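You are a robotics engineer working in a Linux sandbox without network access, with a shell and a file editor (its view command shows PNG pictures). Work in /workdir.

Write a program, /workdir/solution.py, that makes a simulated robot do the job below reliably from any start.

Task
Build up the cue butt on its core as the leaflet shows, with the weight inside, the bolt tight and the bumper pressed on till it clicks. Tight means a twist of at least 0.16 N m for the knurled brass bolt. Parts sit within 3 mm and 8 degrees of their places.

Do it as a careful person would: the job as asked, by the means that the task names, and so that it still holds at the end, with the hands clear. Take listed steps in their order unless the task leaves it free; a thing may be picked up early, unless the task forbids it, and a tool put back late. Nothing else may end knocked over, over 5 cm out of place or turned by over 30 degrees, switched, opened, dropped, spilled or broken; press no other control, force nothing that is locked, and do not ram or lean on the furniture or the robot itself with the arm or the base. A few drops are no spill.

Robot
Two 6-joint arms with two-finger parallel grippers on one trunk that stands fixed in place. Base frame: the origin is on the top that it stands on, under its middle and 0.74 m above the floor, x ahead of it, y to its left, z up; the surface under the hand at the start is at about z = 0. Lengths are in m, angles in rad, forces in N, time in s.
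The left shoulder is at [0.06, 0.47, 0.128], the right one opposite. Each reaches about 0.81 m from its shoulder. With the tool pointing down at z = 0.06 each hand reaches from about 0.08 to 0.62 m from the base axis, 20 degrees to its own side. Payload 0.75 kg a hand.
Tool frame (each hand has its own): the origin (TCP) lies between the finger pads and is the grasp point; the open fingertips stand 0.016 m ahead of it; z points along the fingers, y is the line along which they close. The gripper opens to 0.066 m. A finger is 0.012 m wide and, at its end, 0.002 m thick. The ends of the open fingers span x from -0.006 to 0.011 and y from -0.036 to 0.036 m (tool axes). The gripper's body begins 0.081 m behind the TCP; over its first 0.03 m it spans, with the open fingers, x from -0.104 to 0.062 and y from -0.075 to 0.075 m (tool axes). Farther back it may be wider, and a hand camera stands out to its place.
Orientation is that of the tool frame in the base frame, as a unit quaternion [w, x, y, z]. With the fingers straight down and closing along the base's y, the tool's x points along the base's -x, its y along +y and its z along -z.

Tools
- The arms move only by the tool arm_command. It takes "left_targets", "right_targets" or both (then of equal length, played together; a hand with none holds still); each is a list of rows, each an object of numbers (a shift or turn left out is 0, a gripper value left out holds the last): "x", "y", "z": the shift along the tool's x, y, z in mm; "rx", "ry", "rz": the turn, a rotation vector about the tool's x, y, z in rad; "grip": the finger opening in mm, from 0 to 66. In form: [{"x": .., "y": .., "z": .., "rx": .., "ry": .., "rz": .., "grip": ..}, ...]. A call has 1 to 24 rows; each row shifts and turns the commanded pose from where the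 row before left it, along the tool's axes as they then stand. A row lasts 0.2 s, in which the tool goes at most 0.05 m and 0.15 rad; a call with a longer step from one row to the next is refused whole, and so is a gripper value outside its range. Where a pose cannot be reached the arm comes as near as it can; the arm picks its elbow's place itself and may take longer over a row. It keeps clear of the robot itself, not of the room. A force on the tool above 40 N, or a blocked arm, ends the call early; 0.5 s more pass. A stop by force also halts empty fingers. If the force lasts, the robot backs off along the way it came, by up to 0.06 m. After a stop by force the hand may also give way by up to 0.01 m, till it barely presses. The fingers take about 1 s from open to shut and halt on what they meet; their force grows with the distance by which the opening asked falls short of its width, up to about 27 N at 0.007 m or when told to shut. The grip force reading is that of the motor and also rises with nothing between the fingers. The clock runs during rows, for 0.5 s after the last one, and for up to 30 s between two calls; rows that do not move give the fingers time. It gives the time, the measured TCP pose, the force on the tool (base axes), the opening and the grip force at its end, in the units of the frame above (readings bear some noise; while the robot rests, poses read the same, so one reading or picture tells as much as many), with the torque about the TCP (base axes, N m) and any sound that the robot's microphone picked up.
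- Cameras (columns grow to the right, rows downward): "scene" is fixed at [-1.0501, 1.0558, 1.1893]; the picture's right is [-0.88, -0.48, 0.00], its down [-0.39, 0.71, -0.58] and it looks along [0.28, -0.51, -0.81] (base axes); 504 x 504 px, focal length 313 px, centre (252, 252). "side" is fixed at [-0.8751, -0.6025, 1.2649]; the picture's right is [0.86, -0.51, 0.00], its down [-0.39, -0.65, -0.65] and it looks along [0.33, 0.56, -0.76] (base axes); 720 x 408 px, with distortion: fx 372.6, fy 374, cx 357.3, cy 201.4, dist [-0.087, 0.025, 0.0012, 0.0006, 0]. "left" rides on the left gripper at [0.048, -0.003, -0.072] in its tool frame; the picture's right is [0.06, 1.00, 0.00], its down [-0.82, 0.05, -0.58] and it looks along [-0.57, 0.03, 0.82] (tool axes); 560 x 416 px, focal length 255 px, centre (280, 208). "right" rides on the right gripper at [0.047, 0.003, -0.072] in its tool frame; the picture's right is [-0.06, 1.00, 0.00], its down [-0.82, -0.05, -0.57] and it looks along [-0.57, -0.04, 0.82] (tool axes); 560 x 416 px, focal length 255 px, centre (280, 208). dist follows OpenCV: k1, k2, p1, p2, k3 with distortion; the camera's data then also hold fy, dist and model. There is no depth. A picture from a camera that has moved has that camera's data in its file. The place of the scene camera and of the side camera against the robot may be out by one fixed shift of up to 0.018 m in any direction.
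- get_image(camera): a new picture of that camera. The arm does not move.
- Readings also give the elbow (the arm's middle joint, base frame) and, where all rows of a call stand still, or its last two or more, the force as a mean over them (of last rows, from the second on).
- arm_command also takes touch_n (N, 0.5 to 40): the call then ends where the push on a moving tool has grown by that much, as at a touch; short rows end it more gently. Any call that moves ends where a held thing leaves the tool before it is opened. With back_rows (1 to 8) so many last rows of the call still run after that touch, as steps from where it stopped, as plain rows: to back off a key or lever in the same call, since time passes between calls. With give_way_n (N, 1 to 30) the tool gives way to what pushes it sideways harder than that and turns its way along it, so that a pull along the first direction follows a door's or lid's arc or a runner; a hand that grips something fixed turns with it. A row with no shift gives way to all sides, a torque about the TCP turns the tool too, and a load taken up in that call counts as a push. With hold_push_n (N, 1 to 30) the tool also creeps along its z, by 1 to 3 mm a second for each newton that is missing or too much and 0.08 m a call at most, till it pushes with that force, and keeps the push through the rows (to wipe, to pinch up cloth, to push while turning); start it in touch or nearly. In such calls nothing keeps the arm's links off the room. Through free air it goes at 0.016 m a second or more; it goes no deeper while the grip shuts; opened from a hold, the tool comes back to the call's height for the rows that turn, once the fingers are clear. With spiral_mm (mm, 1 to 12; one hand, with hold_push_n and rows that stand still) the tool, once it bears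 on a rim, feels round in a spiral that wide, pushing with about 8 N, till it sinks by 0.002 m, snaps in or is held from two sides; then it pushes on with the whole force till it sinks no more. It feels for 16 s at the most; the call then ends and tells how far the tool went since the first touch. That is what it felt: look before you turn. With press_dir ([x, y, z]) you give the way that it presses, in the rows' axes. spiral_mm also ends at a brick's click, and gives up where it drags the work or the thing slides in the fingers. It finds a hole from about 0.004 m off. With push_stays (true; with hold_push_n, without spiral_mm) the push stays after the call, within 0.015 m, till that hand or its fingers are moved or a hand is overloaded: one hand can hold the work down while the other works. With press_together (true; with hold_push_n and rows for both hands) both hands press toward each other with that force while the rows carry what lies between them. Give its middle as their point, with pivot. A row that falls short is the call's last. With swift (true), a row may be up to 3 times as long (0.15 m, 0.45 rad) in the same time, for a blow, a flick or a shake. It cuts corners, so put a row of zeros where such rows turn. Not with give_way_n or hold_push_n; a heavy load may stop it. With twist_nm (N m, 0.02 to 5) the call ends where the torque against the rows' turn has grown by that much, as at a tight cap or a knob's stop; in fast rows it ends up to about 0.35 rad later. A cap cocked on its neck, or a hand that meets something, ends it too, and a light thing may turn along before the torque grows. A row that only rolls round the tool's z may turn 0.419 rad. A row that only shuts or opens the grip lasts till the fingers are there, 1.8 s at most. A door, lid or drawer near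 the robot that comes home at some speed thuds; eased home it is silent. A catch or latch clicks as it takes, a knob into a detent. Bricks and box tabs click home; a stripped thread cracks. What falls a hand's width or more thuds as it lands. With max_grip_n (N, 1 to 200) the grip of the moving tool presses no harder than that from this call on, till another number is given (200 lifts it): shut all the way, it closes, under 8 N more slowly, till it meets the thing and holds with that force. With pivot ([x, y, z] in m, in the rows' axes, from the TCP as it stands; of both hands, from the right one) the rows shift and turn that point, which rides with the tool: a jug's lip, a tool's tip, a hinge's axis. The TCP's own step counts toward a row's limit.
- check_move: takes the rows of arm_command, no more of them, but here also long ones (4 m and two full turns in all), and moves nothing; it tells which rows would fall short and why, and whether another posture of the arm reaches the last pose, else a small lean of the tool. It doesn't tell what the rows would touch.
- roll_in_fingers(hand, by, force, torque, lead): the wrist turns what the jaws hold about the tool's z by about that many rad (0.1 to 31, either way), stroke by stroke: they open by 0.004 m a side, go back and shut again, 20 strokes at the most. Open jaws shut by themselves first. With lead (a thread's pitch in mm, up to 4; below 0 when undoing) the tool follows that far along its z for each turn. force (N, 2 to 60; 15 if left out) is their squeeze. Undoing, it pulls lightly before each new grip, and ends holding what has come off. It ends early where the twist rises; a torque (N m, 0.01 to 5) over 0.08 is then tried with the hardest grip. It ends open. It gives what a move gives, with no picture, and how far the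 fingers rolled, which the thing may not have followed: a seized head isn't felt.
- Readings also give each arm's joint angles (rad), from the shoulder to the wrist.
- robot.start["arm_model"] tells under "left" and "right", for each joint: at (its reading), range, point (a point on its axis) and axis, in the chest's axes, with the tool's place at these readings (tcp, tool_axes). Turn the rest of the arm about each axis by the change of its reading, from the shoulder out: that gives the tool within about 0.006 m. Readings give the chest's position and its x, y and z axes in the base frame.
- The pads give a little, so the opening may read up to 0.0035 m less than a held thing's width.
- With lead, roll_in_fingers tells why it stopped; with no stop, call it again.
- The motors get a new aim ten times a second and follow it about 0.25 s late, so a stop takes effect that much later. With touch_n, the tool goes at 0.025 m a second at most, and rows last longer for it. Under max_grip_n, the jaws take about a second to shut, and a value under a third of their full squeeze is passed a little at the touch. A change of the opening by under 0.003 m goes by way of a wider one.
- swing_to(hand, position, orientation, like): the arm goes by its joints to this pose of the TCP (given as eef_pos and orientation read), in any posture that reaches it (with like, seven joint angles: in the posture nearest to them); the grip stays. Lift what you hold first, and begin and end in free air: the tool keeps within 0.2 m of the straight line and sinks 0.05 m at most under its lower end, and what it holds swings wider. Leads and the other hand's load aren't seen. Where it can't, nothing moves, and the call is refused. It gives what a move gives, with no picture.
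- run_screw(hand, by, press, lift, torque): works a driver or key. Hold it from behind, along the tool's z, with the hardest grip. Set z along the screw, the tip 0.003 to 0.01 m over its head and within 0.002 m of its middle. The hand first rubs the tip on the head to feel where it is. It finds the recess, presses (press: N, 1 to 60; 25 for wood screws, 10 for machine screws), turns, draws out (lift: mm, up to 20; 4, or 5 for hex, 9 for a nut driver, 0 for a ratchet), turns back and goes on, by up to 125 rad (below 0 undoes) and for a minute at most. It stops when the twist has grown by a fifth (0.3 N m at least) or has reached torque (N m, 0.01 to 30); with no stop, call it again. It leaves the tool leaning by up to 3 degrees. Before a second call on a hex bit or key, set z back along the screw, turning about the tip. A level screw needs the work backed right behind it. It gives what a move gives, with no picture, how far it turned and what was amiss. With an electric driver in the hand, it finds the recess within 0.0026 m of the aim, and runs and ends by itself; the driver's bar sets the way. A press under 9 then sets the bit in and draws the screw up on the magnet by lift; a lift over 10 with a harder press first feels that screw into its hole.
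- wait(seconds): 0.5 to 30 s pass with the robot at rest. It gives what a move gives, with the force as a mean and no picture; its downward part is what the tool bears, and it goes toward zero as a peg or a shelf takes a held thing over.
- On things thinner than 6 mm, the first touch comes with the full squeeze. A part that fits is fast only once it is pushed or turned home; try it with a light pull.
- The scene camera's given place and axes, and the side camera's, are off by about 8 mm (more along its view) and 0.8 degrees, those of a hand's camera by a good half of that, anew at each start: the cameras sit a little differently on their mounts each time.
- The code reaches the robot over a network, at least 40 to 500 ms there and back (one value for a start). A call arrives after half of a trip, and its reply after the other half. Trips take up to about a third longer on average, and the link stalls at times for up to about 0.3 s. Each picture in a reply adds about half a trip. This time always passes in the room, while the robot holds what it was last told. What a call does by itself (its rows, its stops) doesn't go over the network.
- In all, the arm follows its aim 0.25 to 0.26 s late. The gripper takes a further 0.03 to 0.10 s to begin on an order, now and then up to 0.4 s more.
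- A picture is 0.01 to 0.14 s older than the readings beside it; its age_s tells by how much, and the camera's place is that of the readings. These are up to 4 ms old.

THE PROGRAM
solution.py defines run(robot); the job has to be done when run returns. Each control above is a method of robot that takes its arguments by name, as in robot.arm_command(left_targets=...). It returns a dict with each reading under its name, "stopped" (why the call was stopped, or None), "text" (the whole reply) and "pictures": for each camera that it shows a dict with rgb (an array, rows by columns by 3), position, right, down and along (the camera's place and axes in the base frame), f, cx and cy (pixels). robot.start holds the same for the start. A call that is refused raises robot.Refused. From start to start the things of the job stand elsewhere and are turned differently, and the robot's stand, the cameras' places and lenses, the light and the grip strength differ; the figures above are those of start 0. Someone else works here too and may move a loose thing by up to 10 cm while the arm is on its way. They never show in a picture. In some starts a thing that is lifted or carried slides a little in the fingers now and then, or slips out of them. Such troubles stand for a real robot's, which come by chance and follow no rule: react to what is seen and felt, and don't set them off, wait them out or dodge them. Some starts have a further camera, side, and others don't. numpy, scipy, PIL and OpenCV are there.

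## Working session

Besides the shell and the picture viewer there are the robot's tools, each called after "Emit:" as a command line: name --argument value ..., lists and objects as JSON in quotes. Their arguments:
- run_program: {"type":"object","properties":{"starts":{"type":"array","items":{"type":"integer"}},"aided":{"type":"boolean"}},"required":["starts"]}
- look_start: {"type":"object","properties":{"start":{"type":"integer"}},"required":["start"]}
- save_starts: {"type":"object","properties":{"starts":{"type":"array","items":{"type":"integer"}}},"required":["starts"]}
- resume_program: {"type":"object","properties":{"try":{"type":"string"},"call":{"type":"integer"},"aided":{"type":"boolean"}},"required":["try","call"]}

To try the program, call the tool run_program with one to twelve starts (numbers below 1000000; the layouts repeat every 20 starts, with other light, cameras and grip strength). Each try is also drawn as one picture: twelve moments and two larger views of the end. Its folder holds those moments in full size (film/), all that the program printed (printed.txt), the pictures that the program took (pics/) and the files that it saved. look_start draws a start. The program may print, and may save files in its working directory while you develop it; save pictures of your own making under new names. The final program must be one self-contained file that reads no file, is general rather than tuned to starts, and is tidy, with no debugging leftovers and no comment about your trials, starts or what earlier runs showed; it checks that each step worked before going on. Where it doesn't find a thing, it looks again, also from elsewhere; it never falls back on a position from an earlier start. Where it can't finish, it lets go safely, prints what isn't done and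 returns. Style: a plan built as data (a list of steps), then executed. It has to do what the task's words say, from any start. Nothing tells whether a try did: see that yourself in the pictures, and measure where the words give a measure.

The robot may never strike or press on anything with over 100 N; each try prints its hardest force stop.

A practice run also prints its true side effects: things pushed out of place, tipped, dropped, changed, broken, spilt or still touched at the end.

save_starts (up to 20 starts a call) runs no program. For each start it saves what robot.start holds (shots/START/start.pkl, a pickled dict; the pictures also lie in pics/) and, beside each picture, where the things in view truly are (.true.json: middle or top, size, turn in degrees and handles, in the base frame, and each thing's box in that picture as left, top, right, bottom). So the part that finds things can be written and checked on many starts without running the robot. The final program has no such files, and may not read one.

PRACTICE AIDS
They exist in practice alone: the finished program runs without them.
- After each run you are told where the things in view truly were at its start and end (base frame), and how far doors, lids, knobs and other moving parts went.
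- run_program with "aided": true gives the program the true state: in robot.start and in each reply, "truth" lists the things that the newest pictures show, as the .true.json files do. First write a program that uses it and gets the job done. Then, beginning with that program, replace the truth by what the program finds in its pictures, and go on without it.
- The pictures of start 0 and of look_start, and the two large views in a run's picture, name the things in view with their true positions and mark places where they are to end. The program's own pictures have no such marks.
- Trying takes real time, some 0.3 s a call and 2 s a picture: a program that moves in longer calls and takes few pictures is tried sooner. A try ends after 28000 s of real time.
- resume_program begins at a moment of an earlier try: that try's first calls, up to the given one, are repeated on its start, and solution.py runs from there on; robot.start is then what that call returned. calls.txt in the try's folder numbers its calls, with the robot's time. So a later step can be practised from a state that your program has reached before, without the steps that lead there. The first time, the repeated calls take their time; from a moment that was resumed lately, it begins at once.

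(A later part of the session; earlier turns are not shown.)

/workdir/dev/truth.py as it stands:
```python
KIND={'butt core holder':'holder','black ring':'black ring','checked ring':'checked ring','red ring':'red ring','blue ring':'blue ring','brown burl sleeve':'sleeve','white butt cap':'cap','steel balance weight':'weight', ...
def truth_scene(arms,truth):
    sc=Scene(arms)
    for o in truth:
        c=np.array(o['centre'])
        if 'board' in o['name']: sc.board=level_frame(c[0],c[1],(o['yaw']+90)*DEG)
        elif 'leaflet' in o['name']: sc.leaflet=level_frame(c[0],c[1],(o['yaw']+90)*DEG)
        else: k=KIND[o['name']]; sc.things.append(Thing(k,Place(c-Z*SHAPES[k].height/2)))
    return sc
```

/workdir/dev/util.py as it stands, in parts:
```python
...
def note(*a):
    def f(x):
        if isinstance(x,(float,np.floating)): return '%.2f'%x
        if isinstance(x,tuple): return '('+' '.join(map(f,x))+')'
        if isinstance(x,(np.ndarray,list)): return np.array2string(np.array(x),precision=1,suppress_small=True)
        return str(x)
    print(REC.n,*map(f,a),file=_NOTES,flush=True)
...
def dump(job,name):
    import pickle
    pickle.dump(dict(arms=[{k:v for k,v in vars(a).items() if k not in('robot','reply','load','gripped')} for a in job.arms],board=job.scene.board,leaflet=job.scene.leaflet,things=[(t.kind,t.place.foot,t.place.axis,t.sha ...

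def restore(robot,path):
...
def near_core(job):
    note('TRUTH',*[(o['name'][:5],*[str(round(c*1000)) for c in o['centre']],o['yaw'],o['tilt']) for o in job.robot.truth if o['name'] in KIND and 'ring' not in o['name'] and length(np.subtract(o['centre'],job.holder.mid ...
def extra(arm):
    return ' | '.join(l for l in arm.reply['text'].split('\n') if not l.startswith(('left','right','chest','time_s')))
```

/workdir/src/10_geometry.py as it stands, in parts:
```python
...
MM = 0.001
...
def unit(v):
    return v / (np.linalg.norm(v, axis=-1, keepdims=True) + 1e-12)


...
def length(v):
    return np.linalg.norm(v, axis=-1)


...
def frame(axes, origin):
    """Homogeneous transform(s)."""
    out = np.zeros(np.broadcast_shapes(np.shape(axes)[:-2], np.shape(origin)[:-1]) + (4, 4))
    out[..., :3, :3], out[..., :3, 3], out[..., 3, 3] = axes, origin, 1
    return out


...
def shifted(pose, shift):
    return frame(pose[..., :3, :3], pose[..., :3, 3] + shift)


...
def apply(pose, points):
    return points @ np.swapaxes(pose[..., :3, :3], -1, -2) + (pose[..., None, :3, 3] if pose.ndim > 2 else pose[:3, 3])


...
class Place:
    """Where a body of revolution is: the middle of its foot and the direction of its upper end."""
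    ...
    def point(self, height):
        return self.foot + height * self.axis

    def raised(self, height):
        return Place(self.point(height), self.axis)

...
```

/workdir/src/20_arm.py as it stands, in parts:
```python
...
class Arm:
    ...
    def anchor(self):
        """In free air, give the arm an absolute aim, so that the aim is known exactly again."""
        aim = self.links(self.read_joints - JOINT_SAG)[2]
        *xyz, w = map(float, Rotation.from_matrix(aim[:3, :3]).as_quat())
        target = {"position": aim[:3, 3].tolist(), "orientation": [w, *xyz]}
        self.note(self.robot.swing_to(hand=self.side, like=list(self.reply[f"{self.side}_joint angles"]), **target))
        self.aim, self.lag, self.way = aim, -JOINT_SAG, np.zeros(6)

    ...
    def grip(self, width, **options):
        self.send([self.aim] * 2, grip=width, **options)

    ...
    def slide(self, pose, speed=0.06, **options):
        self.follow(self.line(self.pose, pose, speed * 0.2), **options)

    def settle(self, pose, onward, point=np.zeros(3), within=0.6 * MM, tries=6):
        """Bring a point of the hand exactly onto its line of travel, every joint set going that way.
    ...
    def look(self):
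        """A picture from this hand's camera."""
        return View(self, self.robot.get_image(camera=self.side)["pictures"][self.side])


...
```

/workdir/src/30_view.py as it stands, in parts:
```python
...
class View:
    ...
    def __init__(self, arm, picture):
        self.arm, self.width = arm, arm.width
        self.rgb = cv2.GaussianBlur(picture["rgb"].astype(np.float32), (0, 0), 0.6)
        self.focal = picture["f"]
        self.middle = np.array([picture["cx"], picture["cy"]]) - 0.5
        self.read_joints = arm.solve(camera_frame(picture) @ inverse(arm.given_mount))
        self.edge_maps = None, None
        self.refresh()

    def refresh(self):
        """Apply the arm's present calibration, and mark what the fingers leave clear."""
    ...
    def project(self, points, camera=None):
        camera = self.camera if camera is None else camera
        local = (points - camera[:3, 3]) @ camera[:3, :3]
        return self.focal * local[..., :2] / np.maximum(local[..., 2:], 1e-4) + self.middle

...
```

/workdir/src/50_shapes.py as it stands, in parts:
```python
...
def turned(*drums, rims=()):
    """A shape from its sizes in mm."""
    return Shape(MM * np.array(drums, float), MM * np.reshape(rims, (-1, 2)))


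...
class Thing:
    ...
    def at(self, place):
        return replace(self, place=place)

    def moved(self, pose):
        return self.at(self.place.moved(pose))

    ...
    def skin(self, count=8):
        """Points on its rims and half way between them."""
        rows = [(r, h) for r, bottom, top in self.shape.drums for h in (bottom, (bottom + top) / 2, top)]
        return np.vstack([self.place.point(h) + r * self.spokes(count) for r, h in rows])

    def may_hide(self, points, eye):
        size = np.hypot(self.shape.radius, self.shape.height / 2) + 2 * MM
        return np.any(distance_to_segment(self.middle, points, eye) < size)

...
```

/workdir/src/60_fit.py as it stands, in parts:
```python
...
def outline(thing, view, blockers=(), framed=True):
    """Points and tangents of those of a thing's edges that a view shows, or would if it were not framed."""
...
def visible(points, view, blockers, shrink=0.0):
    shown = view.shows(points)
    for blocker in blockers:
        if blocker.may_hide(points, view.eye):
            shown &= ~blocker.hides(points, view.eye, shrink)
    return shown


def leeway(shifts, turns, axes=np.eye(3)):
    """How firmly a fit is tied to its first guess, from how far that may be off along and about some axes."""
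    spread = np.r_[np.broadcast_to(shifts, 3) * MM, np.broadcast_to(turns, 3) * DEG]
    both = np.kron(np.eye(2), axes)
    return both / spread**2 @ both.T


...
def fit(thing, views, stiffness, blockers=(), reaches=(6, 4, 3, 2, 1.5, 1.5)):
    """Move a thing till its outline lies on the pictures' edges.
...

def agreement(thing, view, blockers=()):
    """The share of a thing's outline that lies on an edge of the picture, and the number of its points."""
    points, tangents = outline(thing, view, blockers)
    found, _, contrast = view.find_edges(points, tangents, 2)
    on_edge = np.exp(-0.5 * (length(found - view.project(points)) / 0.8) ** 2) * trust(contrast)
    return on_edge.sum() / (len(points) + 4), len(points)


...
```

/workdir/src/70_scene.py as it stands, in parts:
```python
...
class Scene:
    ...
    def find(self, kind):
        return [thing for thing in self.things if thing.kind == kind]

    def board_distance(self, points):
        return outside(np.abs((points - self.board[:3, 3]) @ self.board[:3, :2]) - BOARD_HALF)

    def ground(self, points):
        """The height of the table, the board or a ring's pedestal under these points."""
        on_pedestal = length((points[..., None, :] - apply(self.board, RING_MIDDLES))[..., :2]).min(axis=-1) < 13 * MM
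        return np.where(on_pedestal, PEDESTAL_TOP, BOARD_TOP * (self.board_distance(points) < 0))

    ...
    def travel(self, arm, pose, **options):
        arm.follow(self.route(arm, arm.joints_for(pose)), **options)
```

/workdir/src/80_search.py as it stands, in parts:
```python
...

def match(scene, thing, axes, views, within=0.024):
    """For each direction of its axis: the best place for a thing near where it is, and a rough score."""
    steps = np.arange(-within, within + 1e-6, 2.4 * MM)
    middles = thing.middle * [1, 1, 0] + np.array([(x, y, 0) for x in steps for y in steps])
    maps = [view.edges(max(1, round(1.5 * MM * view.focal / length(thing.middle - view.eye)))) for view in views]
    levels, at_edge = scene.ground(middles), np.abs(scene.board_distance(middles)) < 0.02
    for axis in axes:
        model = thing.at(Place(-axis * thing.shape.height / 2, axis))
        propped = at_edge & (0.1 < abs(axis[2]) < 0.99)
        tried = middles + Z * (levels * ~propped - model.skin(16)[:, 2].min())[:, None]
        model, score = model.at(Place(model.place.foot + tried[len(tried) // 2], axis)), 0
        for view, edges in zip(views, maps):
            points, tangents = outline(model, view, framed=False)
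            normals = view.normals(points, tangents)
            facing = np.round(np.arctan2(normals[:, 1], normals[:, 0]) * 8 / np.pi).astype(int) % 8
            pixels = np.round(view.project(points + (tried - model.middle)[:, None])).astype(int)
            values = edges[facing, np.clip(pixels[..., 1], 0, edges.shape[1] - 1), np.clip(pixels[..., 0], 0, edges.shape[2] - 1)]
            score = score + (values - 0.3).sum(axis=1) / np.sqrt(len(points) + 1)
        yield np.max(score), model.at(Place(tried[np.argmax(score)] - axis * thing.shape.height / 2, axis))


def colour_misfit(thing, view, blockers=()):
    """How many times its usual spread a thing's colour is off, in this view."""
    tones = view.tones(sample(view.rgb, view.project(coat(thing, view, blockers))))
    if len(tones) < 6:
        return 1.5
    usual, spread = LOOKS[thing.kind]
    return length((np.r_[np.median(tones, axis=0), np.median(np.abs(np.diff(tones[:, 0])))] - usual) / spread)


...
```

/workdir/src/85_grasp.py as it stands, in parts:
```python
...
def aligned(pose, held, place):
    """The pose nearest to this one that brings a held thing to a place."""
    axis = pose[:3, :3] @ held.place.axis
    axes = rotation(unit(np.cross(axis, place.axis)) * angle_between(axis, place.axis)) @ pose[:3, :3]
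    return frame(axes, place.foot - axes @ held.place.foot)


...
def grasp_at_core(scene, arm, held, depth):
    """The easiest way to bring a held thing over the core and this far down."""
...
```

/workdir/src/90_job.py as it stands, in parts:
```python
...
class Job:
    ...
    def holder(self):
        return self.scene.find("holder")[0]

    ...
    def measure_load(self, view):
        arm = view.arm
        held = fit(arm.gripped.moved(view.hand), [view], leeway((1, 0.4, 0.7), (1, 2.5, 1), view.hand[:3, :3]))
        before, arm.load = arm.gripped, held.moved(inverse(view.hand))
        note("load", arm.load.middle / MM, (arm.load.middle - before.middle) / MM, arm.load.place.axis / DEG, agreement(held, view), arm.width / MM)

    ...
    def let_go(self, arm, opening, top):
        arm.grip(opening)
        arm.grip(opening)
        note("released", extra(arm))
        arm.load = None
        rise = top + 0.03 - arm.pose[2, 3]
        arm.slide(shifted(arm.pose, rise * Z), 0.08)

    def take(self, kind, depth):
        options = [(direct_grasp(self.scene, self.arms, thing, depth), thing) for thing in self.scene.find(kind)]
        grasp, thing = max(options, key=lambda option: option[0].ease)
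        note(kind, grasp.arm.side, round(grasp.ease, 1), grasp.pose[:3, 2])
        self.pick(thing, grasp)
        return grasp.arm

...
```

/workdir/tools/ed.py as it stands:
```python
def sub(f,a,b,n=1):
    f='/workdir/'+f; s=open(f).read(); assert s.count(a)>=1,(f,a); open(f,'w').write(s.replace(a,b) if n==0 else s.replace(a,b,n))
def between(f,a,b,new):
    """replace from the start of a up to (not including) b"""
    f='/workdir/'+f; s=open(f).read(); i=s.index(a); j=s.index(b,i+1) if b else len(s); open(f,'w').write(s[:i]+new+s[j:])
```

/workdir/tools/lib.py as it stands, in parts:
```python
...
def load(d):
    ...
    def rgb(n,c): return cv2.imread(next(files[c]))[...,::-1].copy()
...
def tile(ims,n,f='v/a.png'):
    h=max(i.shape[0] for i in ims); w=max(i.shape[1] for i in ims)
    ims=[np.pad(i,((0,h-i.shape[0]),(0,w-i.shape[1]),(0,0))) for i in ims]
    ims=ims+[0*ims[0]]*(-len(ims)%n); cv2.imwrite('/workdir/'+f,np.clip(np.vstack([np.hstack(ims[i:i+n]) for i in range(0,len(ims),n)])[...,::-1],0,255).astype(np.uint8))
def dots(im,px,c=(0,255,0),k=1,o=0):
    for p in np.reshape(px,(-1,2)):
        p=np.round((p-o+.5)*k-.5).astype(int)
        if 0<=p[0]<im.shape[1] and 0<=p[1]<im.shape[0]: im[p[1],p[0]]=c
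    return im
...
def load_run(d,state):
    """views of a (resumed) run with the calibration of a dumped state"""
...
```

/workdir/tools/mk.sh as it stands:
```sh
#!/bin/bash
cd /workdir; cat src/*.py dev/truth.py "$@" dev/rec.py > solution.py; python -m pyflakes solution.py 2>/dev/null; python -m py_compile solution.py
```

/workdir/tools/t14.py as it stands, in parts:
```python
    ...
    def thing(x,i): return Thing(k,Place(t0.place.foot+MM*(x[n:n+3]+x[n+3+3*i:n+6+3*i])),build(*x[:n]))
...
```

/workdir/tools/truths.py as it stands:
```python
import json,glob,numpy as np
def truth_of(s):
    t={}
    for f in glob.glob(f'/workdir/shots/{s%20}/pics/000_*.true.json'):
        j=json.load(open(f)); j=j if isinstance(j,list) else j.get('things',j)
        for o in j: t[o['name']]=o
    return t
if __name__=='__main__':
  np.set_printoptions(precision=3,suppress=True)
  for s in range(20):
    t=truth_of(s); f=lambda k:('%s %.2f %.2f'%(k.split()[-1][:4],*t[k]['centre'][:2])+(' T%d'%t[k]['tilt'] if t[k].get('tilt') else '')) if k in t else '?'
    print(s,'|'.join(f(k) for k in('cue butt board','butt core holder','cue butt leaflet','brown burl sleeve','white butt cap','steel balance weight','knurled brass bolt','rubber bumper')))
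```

View /workdir/start0/pics/000_right.png

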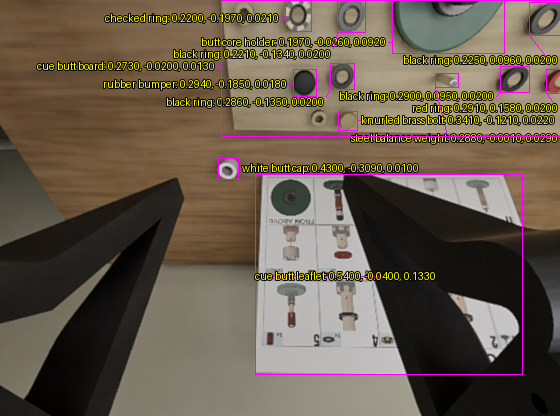

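```bash
cd /workdir; cat dev/e8.py dev/e10.py dev/e11.py; cat tools/t10.py; ls runs; ls runs/016_start12; tail -5 runs/016_start12/calls.txt | cut -c1-250; python tools/truths.py 2>/dev/null | head -60 | cut -c1-220
```

```text
def run(robot):
    job=restore(robot,'/workdir/runs/010_start12/s9.pkl'); sc=job.scene; H=job.holder.shape.height
    foot=lambda arm: note('foot',(apply(arm.pose,arm.load.place.foot)-job.holder.place.point(H))/MM)
    arm=job.take('weight',.02); grasp,pose=job.bring_over_core(arm,.02)
    job.lower(arm,shifted(pose,-10*MM*Z)); robot.tag=('w in',); arm.look(); foot(arm)
    job.lower(arm,shifted(pose,-19*MM*Z)); arm.look(); foot(arm)
    job.let_go(arm,grasp.opening,job.holder.place.foot[2]+H); note(extra(arm)); arm.grip(.04)
    arm.slide(shifted(arm.pose,-.045*arm.pose[:3,0]-0.01*Z)); robot.tag=('w after',); arm.look(); near_core(job)
    dump(job,'s10')
    arm=job.take('bolt',.012); grasp,pose=job.bring_over_core(arm,.012)
    job.lower(arm,shifted(pose,-8*MM*Z),8); robot.tag=('b in',); arm.look(); near_core(job); foot(arm)
    job.let_go(arm,grasp.opening,job.holder.place.foot[2]+H+.02); robot.tag=('b free',); arm.look(); near_core(job)
    bolt=Thing('bolt',job.holder.place.raised(H-.003))
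    g=easiest(grasp_on_bench(sc,a,bolt,0) for a in job.arms); note(g.arm.side,g.ease); arm=g.arm
    job.make_way(arm); sc.travel(arm,backed(g.pose,.04),grip=g.opening); v=arm.look(); b=fit(bolt,[v],leeway((2,2,2),1)); note((b.middle-bolt.middle)/MM)
    pose=shifted(g.pose,b.middle-bolt.middle); arm.settle(backed(pose,.015),-Z); arm.slide(pose); arm.look()
    dump(job,'s10b')
    for k in range(8):
        r=robot.roll_in_fingers(hand=arm.side,by=6.28,force=15,torque=.2,lead=1.5); arm.note(r); note(extra(arm),arm.pose[:3,3]/MM,r['time_s'],r['stopped'])
        robot.tag=('roll',k); arm.look(); near_core(job)
        if 'twist' in extra(arm) or r['stopped']: break
    dump(job,'s11')
def run(robot):
    job=restore(robot,'/workdir/runs/014_start12/s10b.pkl'); sc=job.scene; H=job.holder.shape.height; arm=job.arms[0]
    bolt=Thing('bolt',job.holder.place.raised(H-.003)); held=in_fingers(bolt,0); held=held.moved(frame(np.eye(3),-PAD*X))
    def spun(pose,q6):
        q=arm.joints_for(pose); return pose@frame(about(2,q6-arm.offset[5]*0-q[5]),0*Z)
    def roll(to,lead=0,**o):
        q=arm.joints; n=int(abs(to-q[5])/.3)+1; rows=[dict(rz=float((to-q[5])/n)) for _ in range(n)]
        r=robot.arm_command(**{arm.side+'_targets':rows},**o); arm.note(r)
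        arm.aim=arm.aim@frame(about(2,(to-q[5]) if not r['stopped'] else arm.joints[5]-q[5]),0*Z)
        note('roll',round(arm.joints[5],3),'tq',r[arm.side+'_torque'][2],'F',r[arm.side+'_ft_force'],arm.pose[:3,3]/MM,r['time_s'],extra(arm)); return r['stopped']
    arm.slide(shifted(arm.pose,.02*Z)); roll(-2.6); stops=0
    for k in range(14):
        robot.tag=('stroke',k); v=arm.look(); bolt=fit(bolt,[v],leeway((2,2,2),.5)); near_core(job)
        pose=aligned(arm.pose,held,Place(bolt.place.foot)); off=(inverse(arm.pose)@pose)[:3,3]
        note('bolt',(bolt.place.foot-job.holder.place.point(H))/MM,agreement(bolt,v),'off',off/MM)
        if length(off[:2])>1.5*MM or abs(off[2])>3*MM:
            if off[2]<.01: arm.slide(backed(arm.pose,.015))
            arm.settle(backed(pose,.015),-Z); arm.slide(pose); note('in',(inverse(arm.pose)@pose)[:3,3]/MM)
        arm.grip(.016); arm.grip(.016); note('shut',arm.width/MM,(inverse(arm.pose)@pose)[:3,3]/MM)
        if roll(2.6,twist_nm=.12+.06*stops):
            stops+=1; r=robot.wait(seconds=.5); note('tq',r[arm.side+'_torque'][2]); arm.look(); near_core(job)
        arm.grip(.036); arm.grip(.036); roll(-2.6)
        if stops>=4: break
    arm.slide(shifted(arm.pose,.04*Z)); arm.look(); near_core(job); arm.anchor(); dump(job,'s11')
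def run(robot):
    job=restore(robot,'/workdir/runs/014_start12/s10b.pkl'); arm=job.arms[0]
    def go(rows,look=False,**o):
        r=robot.arm_command(left_targets=rows,**o); arm.note(r); s=''
        if look:
            arm.look(); s=[(o['name'][:4],*[round(c*1000) for c in o['centre']],int(o['yaw'])) for o in robot.truth if o['name'][:4] in('butt','knur')]
        note('q6 %.3f'%arm.joints[5],'tq',r['left_torque'][2],'F',r['left_ft_force'],arm.pose[:3,3]/MM,extra(arm)[:60],*s)
    go([dict(rz=.2)]*4,True)
    for k in range(14): go([dict(rz=.05)]*3+[{}]*2,k%2)
    go([dict(z=2)]*4+[{}]*2,True)
    for k in range(3): go([dict(rz=.04)]*3+[{}]*2,True)
    go([{}]*10,True,hold_push_n=20)
    for k in range(8): go([dict(rz=.04)]*3+[{}]*2,True,hold_push_n=20,push_stays=True)
from lib import *
for s in sys.argv[1:]:
    arms,views,ts=load_cal(s); t=time.time(); sc=Scene(arms); sc.set_board(ts.board)
    sc.leaflet=find_leaflet(views); D=inverse(ts.leaflet)@sc.leaflet; h=find_holder(sc,views); sc.things=[h]
    0 and print(s,'leaf',D[:2,3]/MM,round(np.arctan2(D[1,0],D[0,0])/DEG,1),'holder',(h.middle-ts.find('holder')[0].middle)/MM,round(time.time()-t,1))
    sc.things+=[u for u in ts.things if 'ring' in u.kind]
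    spots,seen=odd_spots(sc,views); o=[]
    for p in spots:
        u=min(ts.things,key=lambda u:length(u.middle-p)); d=length((u.middle-p)[:2]); o.append(f'{u.kind.upper()}{d/MM:.0f}' if d<.03 else '(%d,%d)'%tuple(p[:2]*100))
    print(s,round(time.time()-t,1),len(o),*o[:18])
002_start2
003_start2
004_start2
005_start2
006_start0
006_start1
006_start10
006_start3
006_start4
006_start5
006_start6
006_start7
006_start8
006_start9
007_start2
008_start2
008_start22
009_start12
009_start2
009_start8
010_start12
010_start2
010_start6
011_start12
012_start2
013_start12
014_start12
015_start12
016_start12
calls.txt
film
film.png
log.pkl
notes.txt
pics
printed.txt
solution.py
487 1134.2 s get_image
488 1136.4 s arm_command
489 1136.8 s get_image
490 1139.0 s arm_command
491 1139.4 s get_image
0 boar 0.27 -0.02|hold 0.20 -0.03|leaf 0.54 -0.04|slee 0.10 0.15|cap 0.43 -0.31|weig 0.29 -0.00|bolt 0.34 -0.12|bump 0.29 -0.18
1 ?|hold 0.19 -0.07|?|slee 0.24 0.25|cap 0.28 0.03 T21|weig 0.29 0.08|?|bump 0.06 -0.09 T21
2 boar 0.32 0.04|hold 0.30 0.04|leaf 0.60 0.03|slee 0.34 0.38|cap 0.41 0.01|weig 0.42 0.23|bolt 0.39 -0.24|bump 0.16 0.07
3 ?|hold 0.07 -0.27|leaf 0.45 0.13|slee 0.16 0.05|cap 0.24 -0.12|weig 0.05 0.18|bolt 0.24 0.09|bump 0.28 -0.24
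4 boar 0.22 -0.01|hold 0.20 -0.01|leaf 0.47 0.11|slee 0.06 0.10|cap 0.32 -0.24 T25|weig 0.26 -0.35|bolt 0.30 -0.33|bump 0.35 -0.04 T169
5 ?|hold 0.21 -0.00|?|slee 0.14 0.25|cap 0.18 -0.35|weig 0.26 -0.31|?|bump 0.30 -0.38
6 boar 0.17 0.08|hold 0.16 0.08|leaf 0.44 0.16|slee 0.17 0.38|cap 0.23 -0.18|weig 0.26 0.08|bolt 0.26 -0.10|bump 0.32 -0.15
7 boar 0.17 0.09|hold 0.15 0.09|leaf 0.42 0.13|slee 0.18 0.34|cap 0.09 -0.24|weig -0.07 -0.03|bolt 0.06 -0.12|bump 0.27 -0.17 T23
8 boar 0.32 0.04|hold 0.31 0.04|leaf 0.58 0.04|slee 0.39 0.34 T90|cap 0.09 -0.07|weig 0.14 0.09|bolt 0.40 -0.27|bump 0.39 -0.10
9 boar 0.17 0.09|hold 0.15 0.09|leaf 0.42 -0.03|slee 0.02 0.11|cap 0.14 -0.24|weig 0.27 0.14|bolt 0.24 0.08|bump 0.03 -0.19
10 boar 0.32 0.04|hold 0.26 0.05|leaf 0.56 -0.03|slee 0.40 0.01|cap 0.41 -0.21|weig 0.37 -0.27|bolt 0.38 -0.24 T62|bump 0.40 -0.16
11 boar 0.22 0.04|hold 0.20 0.03|leaf 0.49 0.07|slee 0.30 0.15|cap 0.01 -0.14|weig 0.27 -0.17|bolt 0.23 -0.28|bump 0.32 -0.05 T23
12 boar 0.27 0.04|hold 0.25 0.04|leaf 0.54 -0.05|slee 0.10 0.16|cap 0.10 -0.25|weig 0.39 0.17|bolt 0.36 -0.15|bump 0.27 -0.28
13 boar 0.32 0.04|hold 0.30 0.04|leaf 0.58 0.13|slee 0.14 0.05|cap 0.20 0.03|weig 0.44 0.00 T90|bolt 0.20 -0.12|bump 0.31 -0.28
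14 boar 0.32 0.04|hold 0.30 0.04|leaf 0.59 0.01|slee 0.40 0.08|cap 0.34 -0.24 T25|weig 0.44 -0.13 T90|bolt 0.42 -0.21|bump 0.15 -0.24
15 boar 0.32 0.04|hold 0.30 0.04|leaf 0.60 0.04|slee 0.54 0.32|cap 0.42 0.12 T28|weig 0.38 -0.05|?|bump 0.15 -0.01
16 boar 0.22 -0.06|hold 0.20 -0.06|leaf 0.50 -0.07|slee 0.35 0.02 T90|cap 0.11 -0.20 T26|?|bolt 0.28 -0.39|bump 0.29 -0.34 T24
17 boar 0.22 -0.01|hold 0.20 -0.01|leaf 0.49 0.04|slee 0.28 0.33|cap 0.06 -0.13|weig 0.15 -0.09|bolt 0.22 -0.32|bump 0.33 0.04 T18
18 boar 0.32 0.04|hold 0.30 0.04|leaf 0.56 0.04|slee 0.15 0.14|cap 0.19 -0.00|weig 0.11 -0.08|bolt 0.43 -0.19 T90|bump 0.45 -0.25
19 boar 0.22 -0.01|hold 0.20 -0.01|leaf 0.47 0.01|slee 0.35 0.15 T90|cap 0.35 -0.32|weig 0.30 -0.20|bolt 0.32 -0.09|bump 0.09 -0.03
```

```bash
cd /workdir; sed -n 1,14p runs/016_start12/notes.txt | cut -c1-200; grep -n "^46[0-9] " runs/016_start12/calls.txt
cat > dev/e12.py <<'EOF'
def run(robot):
    job=restore(robot,'/workdir/runs/014_start12/s10b.pkl'); sc=job.scene; H=job.holder.shape.height; arm=job.arms[0]
    arm.aim=arm.read_pose
    arm.grip(.04); arm.grip(.04); arm.slide(shifted(arm.pose,.05*Z)); arm.anchor(); robot.tag=('bolt tight',); arm.look(); near_core(job)
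    h=job.holder
    h.shape=replace(h.shape,drums=np.vstack([h.shape.drums,[.012,.167,.179]]),rims=np.array([[.011,.179]]))
    H=h.shape.height; note('H',H/MM)
    dump(job,'s11')
    arm=job.take('bumper',.012)
    grasp=grasp_at_core(sc,arm,arm.load,.012); pose=grasp.pose
    forward=unit(-pose[:3,0]*[1,1,0]); views=[]
    for side in(-1,1):
        sc.travel(arm,shifted(pose,16*MM*Z+.03*forward+side*.015*pose[:3,1])); robot.tag=('core','bumper',side); views.append(arm.look()); job.measure_load(views[-1])
    top=Thing('holder',h.place,turned((15.45,147,166.5),(12,166.5,178),rims=[(11,179)]))
    top=fit(top,views,leeway((3,3,2),.05)); note('top',(top.place.foot-h.place.foot)/MM,agreement(top,views[0]),agreement(top,views[1]))
    pose=aligned(pose,arm.load,top.place.raised(H)); arm.slide(shifted(pose,12*MM*Z)); arm.settle(shifted(pose,4*MM*Z),-Z,arm.load.place.foot,.4*MM)
    robot.tag=('over',); arm.look(); dump(job,'s12')
    for d in (0,3,6,9,12,15,18,21,24):
        try: arm.slide(shifted(pose,-d*MM*Z),.025,learn=0)
        except Setback as e: note(str(e)[:150])
        arm.look(); note(d,'foot',(apply(arm.pose,arm.load.place.foot)-top.place.point(H))/MM,'F',arm.reply[arm.side+'_ft_force'],arm.width/MM,extra(arm)); near_core(job)
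    job.let_go(arm,grasp.opening,h.place.foot[2]+H); robot.tag=('after',); arm.look(); near_core(job)
EOF
tools/mk.sh dev/util.py dev/e12.py
```

```text
2 q6 -1.786 tq 0.15 F [ 4.2 -9.  -0.8] [249.1  45.2 193.5]  (butt 251 42 92 -90) (knur 251 42 175 -113)
3 q6 -1.627 tq 0.09 F [ 3.8 -8.  -0.3] [248.8  44.9 193.4] 
5 q6 -1.479 tq 0.15 F [-0.4  1.1 -2.1] [248.2  45.2 193.7]  (butt 250 42 92 -91) (knur 250 42 175 -131)
6 q6 -1.334 tq 0.16 F [ 0.7  3.  -2.1] [247.8  44.4 193.7] 
8 q6 -1.181 tq 0.14 F [ 3.6 -6.7  0.6] [247.   44.1 193.7]  (butt 250 42 92 -91) (knur 249 42 175 -148)
9 q6 -1.033 tq 0.14 F [-0.9  0.9 -0.3] [243.6  44.1 193.5] 
11 q6 -0.882 tq 0.21 F [ 0.  -4.   0.2] [243.   44.1 193.5]  (butt 246 43 92 -96) (knur 246 43 175 -165)
12 q6 -0.734 tq 0.30 F [-0.2 -1.3  0.2] [242.   44.1 193.4] 
14 q6 -0.589 tq 0.32 F [ 1.6 -4.3  0. ] [242.   44.  193.5]  (butt 245 43 92 -96) (knur 245 43 175 -173)
15 q6 -0.440 tq 0.29 F [ 0.5 -3.3 -0.1] [241.4  44.1 193.6] 
17 q6 -0.289 tq 0.27 F [ 2.4 -9.5  0.3] [240.7  44.1 193.7]  (butt 244 44 92 -98) (knur 244 44 175 -177)
18 q6 -0.143 tq 0.33 F [-1.2  0.1  0. ] [240.3  43.9 193.8] 
20 q6 0.010 tq 0.32 F [-0.5 -3.7 -0.5] [239.5  45.  193.5]  (butt 244 46 92 -101) (knur 244 46 175 179)
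21 q6 0.168 tq 0.28 F [ 0.3 -3.3 -0.5] [238.9  44.6 193.5] 
460:460 1097.0 s arm_command
461:461 1099.0 s arm_command
462:462 1099.5 s get_image
463:463 1101.6 s arm_command
464:464 1103.6 s arm_command
465:465 1104.1 s get_image
466:466 1106.5 s arm_command
467:467 1106.9 s get_image
468:468 1109.1 s arm_command
469:469 1109.6 s get_image
```

```bash
cd /workdir; python - <<'EOF'
import sys; sys.path.insert(0,'tools')
from ed import *
sub('dev/e12.py',"    h=job.holder\n","    h=job.holder; h.place=Place(h.place.foot+np.array([-.006,.003,0]))\n")
sub('dev/e12.py',"leeway((3,3,2),.05))","leeway((5,5,2),.05),(),(9,6,4,3,2,1.5,1.5))")
EOF
tools/mk.sh dev/util.py dev/e12.py
```

```text
(no output)
```

Emit:
resume_program --try "016_start12" --call 464 --aided true

```text
start 12: the program ran to its end; ended at 1201 s after 48 calls; force stops 0; side effects: none; picture: runs/017_start12/film.png
truly, at the start (base frame, m): butt core holder middle [0.253, 0.04, 0.092], turned -90.0 degrees; black ring middle [0.218, 0.155, 0.02], turned -90.0 degrees; checked ring middle [0.218, 0.218, 0.021], turned -90.0 degrees; black ring middle [0.283, 0.155, 0.02], turned -90.0 degrees; brown burl sleeve middle [0.104, 0.161, 0.025], turned 124.0 degrees; black ring middle [0.218, -0.075, 0.02], turned -90.0 degrees; checked ring middle [0.218, -0.138, 0.021], turned -90.0 degrees; black ring middle [0.283, -0.075, 0.02], turned -90.0 degrees; red ring middle [0.283, 0.218, 0.02], turned -90.0 degrees; white butt cap middle [0.102, -0.249, 0.01], turned 9.0 degrees; steel balance weight middle [0.388, 0.167, 0.02], turned 176.0 degrees; knurled brass bolt middle [0.356, -0.151, 0.022], turned 5.0 degrees; rubber bumper middle [0.268, -0.278, 0.009], turned -102.0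 degrees; cue butt board middle [0.268, 0.04, 0.013], turned -90.0 degrees; cue butt leaflet middle [0.539, -0.052, 0.133], turned -92.0 degrees; blue ring middle [0.238, 0.281, 0.02], turned -90.0 degrees
truly, at the end (base frame, m): butt core holder middle [0.244, 0.047, 0.092], turned -101.0 degrees; black ring middle [0.244, 0.047, 0.08], turned -69.0 degrees; brown burl sleeve middle [0.244, 0.047, 0.108], turned -70.0 degrees; black ring middle [0.244, 0.047, 0.135], turned 176.0 degrees; checked ring middle [0.244, 0.047, 0.142], turned 61.0 degrees; black ring middle [0.244, 0.047, 0.148], turned -71.0 degrees; red ring middle [0.244, 0.047, 0.153], turned -103.0 degrees; white butt cap middle [0.244, 0.047, 0.166], turned 160.0 degrees; knurled brass bolt middle [0.244, 0.047, 0.175], turned 178.0 degrees; rubber bumper middle [0.25, 0.044, 0.191], turned 117.0 degrees; cue butt board middle [0.267, 0.041, 0.013], turned -90.0 degrees; blue ring middle [0.238, 0.282, 0.02], turned -90.0 degrees; cue butt leaflet middle [0.539, -0.052, 0.133], turned -92.0 degrees
wall 211 cpu 3 calls 48 sim 1200.1
```

```bash
cd /workdir; cat runs/017_start12/notes.txt | cut -c1-230; ls runs/017_start12/pics | tail -30 | tr '\n' ' '
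```

```text
5 TRUTH (butt  244 47 92 -101.00 0) (brown 244 46 108 -70.00 0) (white 244 46 166 160.00 0) (knurl 244 47 175 178.00 0)
5 H 179.00
5 bumper right 1.70 [-0.2  0.  -1. ]
8 pick bumper [ 0.4 -1.1 -0.1] (0.77 94)
11 pick bumper [ 0.4 -1.2  0.5] (0.71 113)
12 at [-0.3 -0.1 -0.8]
14 shut [ 0.2  0.3 -0.4] 29.60 32.40
16 load [ 2.3 -0.7 10.8] [ 0.4 -0.7  0.4] [ 10.1  -0.2 -56.4] (0.74 85) 29.60
20 load [ 2.5 -0.7 11. ] [ 0.6 -0.7  0.6] [  8.6  -0.  -56.6] (0.73 87) 29.60
22 load [ 2.5 -0.7 11. ] [ 0.6 -0.7  0.6] [  8.6   0.  -56.6] (0.74 86) 29.60
22 top [-0.5  0.7 -2. ] (0.21 84) (0.31 90)
28 0 foot [ 1.2 -0.7  0.8] F [ 6.1 17.1  4.9] 29.60 
28 TRUTH (butt  244 47 92 -101.00 0) (brown 244 46 108 -70.00 0) (white 244 46 166 160.00 0) (knurl 244 46 175 178.00 0) (rubbe 247 41 198 123.00 0)
30 3 foot [ 1.4 -0.6 -0.2] F [ 4.5 14.4  7.7] 29.60 
30 TRUTH (butt  244 47 92 -101.00 0) (brown 244 46 108 -70.00 0) (white 244 46 166 160.00 0) (knurl 244 47 175 178.00 0) (rubbe 247 42 197 123.00 0)
32 6 foot [ 1.4 -0.5 -0.2] F [-1.9 -4.  -0.3] 29.60 
32 TRUTH (butt  244 47 92 -101.00 0) (brown 244 46 108 -70.00 0) (white 244 46 166 160.00 0) (knurl 244 47 175 178.00 0) (rubbe 247 42 197 123.00 0)
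34 9 foot [ 1.6  0.  -0.4] F [ 1.9  5.2 13.6] 29.60 
34 TRUTH (butt  244 47 92 -101.00 0) (brown 244 46 108 -70.00 0) (white 244 47 166 160.00 0) (knurl 244 47 175 178.00 0) (rubbe 247 42 197 123.00 1)
36 12 foot [ 1.6  1.1 -0.5] F [ 2.3  5.8 13.5] 29.60 
36 TRUTH (butt  244 47 92 -101.00 0) (brown 244 46 108 -70.00 0) (white 244 47 166 160.00 0) (knurl 244 47 175 178.00 0) (rubbe 247 43 196 123.00 1)
38 15 foot [ 1.8  1.6 -0.5] F [ 3.3  6.4 15.8] 29.60 
38 TRUTH (butt  244 47 92 -101.00 0) (brown 244 46 108 -70.00 0) (white 244 47 166 160.00 0) (knurl 244 47 175 178.00 0) (rubbe 247 43 196 123.00 1)
40 18 foot [ 1.8  2.  -0.6] F [ 2.5  4.3 15.4] 29.60 
40 TRUTH (butt  244 47 92 -101.00 0) (brown 244 47 108 -70.00 0) (white 244 47 166 160.00 0) (knurl 244 47 175 178.00 0) (rubbe 247 44 196 123.00 1)
42 21 foot [ 2.1  2.1 -0.7] F [-1.8 -4.8 12.6] 29.60 
42 TRUTH (butt  244 47 92 -101.00 0) (brown 244 47 108 -70.00 0) (white 244 47 166 160.00 0) (knurl 244 47 175 178.00 0) (rubbe 247 44 196 123.00 1)
44 24 foot [ 2.4  2.6 -0.9] F [-0.6 -0.6 15.5] 29.60 
44 TRUTH (butt  244 47 92 -101.00 0) (brown 244 47 108 -70.00 0) (white 244 47 166 160.00 0) (knurl 244 47 175 178.00 0) (rubbe 248 44 196 124.00 2)
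46 released 
48 TRUTH (butt  244 47 92 -101.00 0) (brown 244 47 108 -70.00 0) (white 244 47 166 160.00 0) (knurl 244 47 175 178.00 0) (rubbe 250 44 191 117.00 31)
534_right.json 534_right.png 539_right.json 539_right.png 543_right.json 543_right.png 545_right.json 545_right.png 549_right.json 549_right.png 551_right.json 551_right.png 553_right.json 553_right.png 555_right.json 555_right.png 557_right.json 557_right.png 559_right.json 559_right.png 561_right.json 561_right.png 564_right.json 564_right.png 566_right.json 566_right.png 568_right.json 568_right.png 572_right.json 572_right.png 
```

```bash
cd /workdir; cat > tools/t20.py <<'EOF'
from lib import *
arms,views,sc=load_run('017_start12','017_start12/s11')
h=sc.find('holder')[0]
top=Thing('holder',h.place,turned((15.45,147,166.5),(12,166.5,178),rims=[(11,179)]))
vs=[v for v in views if v.tag[0] in('core','over')][:3]
ims=[]
for v in vs:
    t=replace(top); im=v.rgb.copy(); px=v.project(outline(top,v)[0]); 
    c=v.project(h.place.point(.16)); o=np.round(c-[100,110]).astype(int).clip(0); im=cv2.resize(im[o[1]:o[1]+220,o[0]:o[0]+200],None,fx=2.5,fy=2.5,interpolation=cv2.INTER_CUBIC); im=255*(np.clip(im,0,255)/255)**.75
    for d in((0,0),(.4,0),(0,.4),(.4,.4)): dots(im,px+d,(0,255,0),2.5,o)
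    ims.append(im)
print(h.place.foot, sc.board[:3,3])
tile(ims,3)
EOF
python tools/t20.py
```

```text
[0.24 0.04 0.01] [0.26 0.04 0.  ]
```

View /workdir/v/a.png

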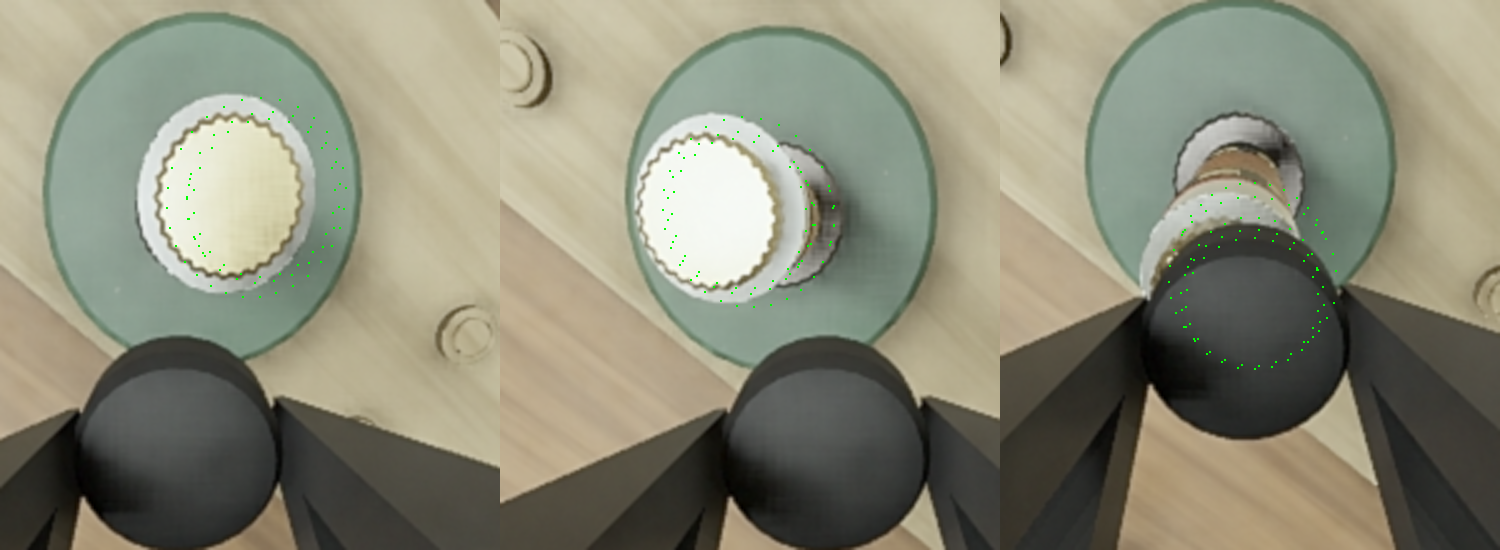

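```bash
cd /workdir; python - <<'EOF'
import sys; sys.path.insert(0,'tools')
from ed import *
sub('src/30_view.py',"        self.edge_maps = None, None\n        self.refresh()\n","        self.edge_maps = None, None\n        self.refresh()\n        self.load = arm.load and arm.load.moved(self.hand)  # what the hand holds\n")
sub('src/60_fit.py',"    for blocker in blockers:\n        if blocker.may_hide(points, view.eye):","    for blocker in [*blockers, view.load]:\n        if blocker and blocker.may_hide(points, view.eye):")
sub('src/60_fit.py',"def agreement(thing",'''def level_grid(within, step):
    steps = step * np.arange(-round(within / step), round(within / step) + 1)
    return np.array([(x, y, 0) for x in steps for y in steps])


def edge_scores(thing, views, shifts, step):
    """Roughly how well a thing's outline meets the pictures' edges after each shift; these lie a step apart."""
    score = 0
    for view in views:
        edges = view.edges(max(1, round(0.6 * step * view.focal / length(thing.middle - view.eye))))
        points, tangents = outline(thing, view, framed=False)
        normals = view.normals(points, tangents)
        facing = np.round(np.arctan2(normals[:, 1], normals[:, 0]) * 8 / np.pi).astype(int) % 8
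        pixels = np.clip(np.round(view.project(points + shifts[:, None])).astype(int), 0, np.subtract(edges.shape[:0:-1], 1))
        score = score + (edges[facing, pixels[..., 1], pixels[..., 0]] - 0.3).sum(axis=1) / np.sqrt(len(points) + 1)
    return score


def locate(thing, views, within, stiffness, blockers=()):
    """Seek a thing on its level within some distance of where it is thought to be, then fit it."""
    step = max(within / 12, 0.7 * MM)
    shifts = level_grid(within, step)
    best = shifts[edge_scores(thing, views, shifts, step).argmax()]
    return fit(thing.moved(frame(np.eye(3), best)), views, stiffness, blockers, (4, 3, 2, 1.5, 1.5))


def agreement(thing''')
between('src/80_search.py',"def match(","def colour_misfit",'''def match(scene, thing, axes, views, within=0.024):
    """For each direction of its axis: the best place for a thing near where it is, and a rough score."""
    middles = thing.middle * [1, 1, 0] + level_grid(within, within / 10)
    levels, at_edge = scene.ground(middles), np.abs(scene.board_distance(middles)) < 0.02
    for axis in axes:
        model = thing.at(Place(thing.middle - axis * thing.shape.height / 2, axis))
        propped = at_edge & (0.1 < abs(axis[2]) < 0.99)
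        shifts = middles - thing.middle * [1, 1, 0] + Z * (levels * ~propped - model.skin(16)[:, 2].min())[:, None]
        scores = edge_scores(model, views, shifts, within / 10)
        yield scores.max(), model.moved(frame(np.eye(3), shifts[scores.argmax()]))


''')
sub('src/90_job.py',"        arm = view.arm\n        held = fit(","        arm, view.load = view.arm, None\n        held = fit(")
sub('src/90_job.py',"        note(\"load\"","        view.load = held\n        note(\"load\"")
sub('dev/e12.py',"top=fit(top,views,leeway((5,5,2),.05),(),(9,6,4,3,2,1.5,1.5))","top=locate(top,views,.012,leeway((2,2,2),.05))")
sub('dev/e12.py',"    for d in (0,3,6,9,12,15,18,21,24):","    for d in (2,6,10,14,18,22,26,30,35,40):")
EOF
cat >> tools/t20.py <<'EOF'
t=locate(top,vs[:2],.012,leeway((2,2,2),.05)); print((t.place.foot-top.place.foot)/MM,[agreement(t,v) for v in vs])
EOF
python tools/t20.py; tools/mk.sh dev/util.py dev/e12.py
```

```text
[0.24 0.04 0.01] [0.26 0.04 0.  ]
[-2.97  4.14 -0.21] [(np.float64(0.7076350438836451), 77), (np.float64(0.7090528452752793), 94), (np.float64(0.40543388040076844), 89)]
```

Emit:
resume_program --try "016_start12" --call 464 --aided true

```text
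start 12: the program ran to its end; ended at 1206 s after 50 calls; force stops 0; side effects: none; picture: runs/018_start12/film.png
truly, at the start (base frame, m): butt core holder middle [0.253, 0.04, 0.092], turned -90.0 degrees; black ring middle [0.218, 0.155, 0.02], turned -90.0 degrees; checked ring middle [0.218, 0.218, 0.021], turned -90.0 degrees; black ring middle [0.283, 0.155, 0.02], turned -90.0 degrees; brown burl sleeve middle [0.104, 0.161, 0.025], turned 124.0 degrees; black ring middle [0.218, -0.075, 0.02], turned -90.0 degrees; checked ring middle [0.218, -0.138, 0.021], turned -90.0 degrees; black ring middle [0.283, -0.075, 0.02], turned -90.0 degrees; red ring middle [0.283, 0.218, 0.02], turned -90.0 degrees; white butt cap middle [0.102, -0.249, 0.01], turned 9.0 degrees; steel balance weight middle [0.388, 0.167, 0.02], turned 176.0 degrees; knurled brass bolt middle [0.356, -0.151, 0.022], turned 5.0 degrees; rubber bumper middle [0.268, -0.278, 0.009], turned -102.0 degrees; cue butt board middle [0.268, 0.04, 0.013], turned -90.0 degrees; cue butt leaflet middle [0.539, -0.052, 0.133], turned -92.0 degrees; blue ring middle [0.238, 0.281, 0.02], turned -90.0 degrees
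truly, at the end (base frame, m): butt core holder middle [0.244, 0.047, 0.092], turned -101.0 degrees; black ring middle [0.244, 0.047, 0.08], turned -69.0 degrees; brown burl sleeve middle [0.244, 0.047, 0.108], turned -70.0 degrees; black ring middle [0.244, 0.047, 0.135], turned 176.0 degrees; checked ring middle [0.244, 0.047, 0.142], turned 61.0 degrees; black ring middle [0.244, 0.047, 0.148], turned -71.0 degrees; red ring middle [0.244, 0.047, 0.153], turned -103.0 degrees; white butt cap middle [0.244, 0.047, 0.166], turned 160.0 degrees; knurled brass bolt middle [0.244, 0.047, 0.175], turned 178.0 degrees; rubber bumper middle [0.244, 0.047, 0.185], turned 127.0 degrees; cue butt board middle [0.267, 0.041, 0.013], turned -90.0 degrees; blue ring middle [0.238, 0.282, 0.02], turned -90.0 degrees; cue butt leaflet middle [0.539, -0.052, 0.133], turned -92.0 degrees
wall 243 cpu 3 calls 50 sim 1204.9
```

```bash
cd /workdir; cat runs/018_start12/notes.txt | sed -E 's/\(brown[^)]*\) //' | cut -c1-200
```

```text
5 TRUTH (butt  244 47 92 -101.00 0) (white 244 46 166 160.00 0) (knurl 244 47 175 178.00 0)
5 H 179.00
5 bumper right 1.70 [-0.2  0.  -1. ]
8 pick bumper [ 0.4 -1.1 -0.1] (0.78 94)
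11 pick bumper [ 0.4 -1.2 -0.7] (0.74 113)
12 at [-0.2  0.5 -0.1]
14 shut [ 1.3 -0.1  0.6] 29.40 32.60
16 load [ 1.5 -0.7  9.3] [ 0.7 -0.7 -0. ] [ 10.1   0.  -56.4] (0.78 34) 29.40
20 load [ 2.  -0.7  9.9] [ 1.2 -0.7  0.6] [  9.3   0.2 -56.5] (0.79 32) 29.40
22 load [ 2.  -0.7  9.9] [ 1.2 -0.7  0.6] [  9.4   0.2 -56.5] (0.79 33) 29.40
22 top [-3.1  4.3 -0.9] (0.73 77) (0.70 94)
28 2 foot [ 0.8 -0.2 -2.3] F [ 5.3 17.6  4.8] 29.40 
28 TRUTH (butt  244 47 92 -101.00 0) (white 244 46 166 160.00 0) (knurl 244 47 175 178.00 0) (rubbe 244 46 196 126.00 0)
30 6 foot [ 0.8 -0.  -4. ] F [ 6.  16.2  4.7] 29.40 
30 TRUTH (butt  244 46 92 -101.00 0) (white 244 46 166 160.00 0) (knurl 244 46 175 178.00 0) (rubbe 244 46 194 126.00 0)
32 10 foot [ 0.5  0.  -8.6] F [ 5.3 16.6  4.4] 29.40 
32 TRUTH (butt  244 46 92 -101.00 0) (white 244 46 166 160.00 0) (knurl 244 46 175 178.00 0) (rubbe 244 46 190 125.00 0)
34 14 foot [  0.8   0.3 -11.3] F [ 4.9 15.   4.5] 29.40 
34 TRUTH (butt  244 46 92 -101.00 0) (white 244 46 166 160.00 0) (knurl 244 46 175 178.00 0) (rubbe 244 46 187 125.00 0)
36 18 foot [  0.8   0.4 -12.7] F [ 5.6 13.6  5.2] 29.40 heard: snap
36 TRUTH (butt  244 46 92 -101.00 0) (white 244 46 166 160.00 0) (knurl 244 46 175 178.00 0) (rubbe 244 46 185 125.00 1)
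38 22 foot [  0.9   0.4 -12.8] F [-0.3  0.9  2. ] 29.40 
38 TRUTH (butt  244 46 92 -101.00 0) (white 244 46 166 160.00 0) (knurl 244 46 175 178.00 0) (rubbe 244 46 185 126.00 1)
40 26 foot [  1.    0.7 -12.8] F [ 1.4  5.1 14.5] 29.40 
40 TRUTH (butt  244 46 92 -101.00 0) (white 244 46 166 160.00 0) (knurl 244 46 175 178.00 0) (rubbe 244 46 185 126.00 0)
42 30 foot [  1.    0.7 -12.9] F [-3.3 -8.1  9.2] 29.40 
42 TRUTH (butt  244 47 92 -101.00 0) (white 244 47 166 160.00 0) (knurl 244 47 175 178.00 0) (rubbe 244 47 185 127.00 0)
44 35 foot [  1.    0.9 -13.1] F [-1.9 -6.6 16.2] 29.40 
44 TRUTH (butt  244 47 92 -101.00 0) (white 244 47 166 160.00 0) (knurl 244 47 175 178.00 0) (rubbe 244 47 185 127.00 0)
46 40 foot [  1.2   1.3 -13.1] F [ -3.7 -10.   16.2] 29.40 
46 TRUTH (butt  244 47 92 -101.00 0) (white 244 47 166 160.00 0) (knurl 244 47 175 178.00 0) (rubbe 244 47 185 127.00 0)
48 released 
50 TRUTH (butt  244 47 92 -101.00 0) (white 244 47 166 160.00 0) (knurl 244 47 175 178.00 0) (rubbe 244 47 185 127.00 0)
```

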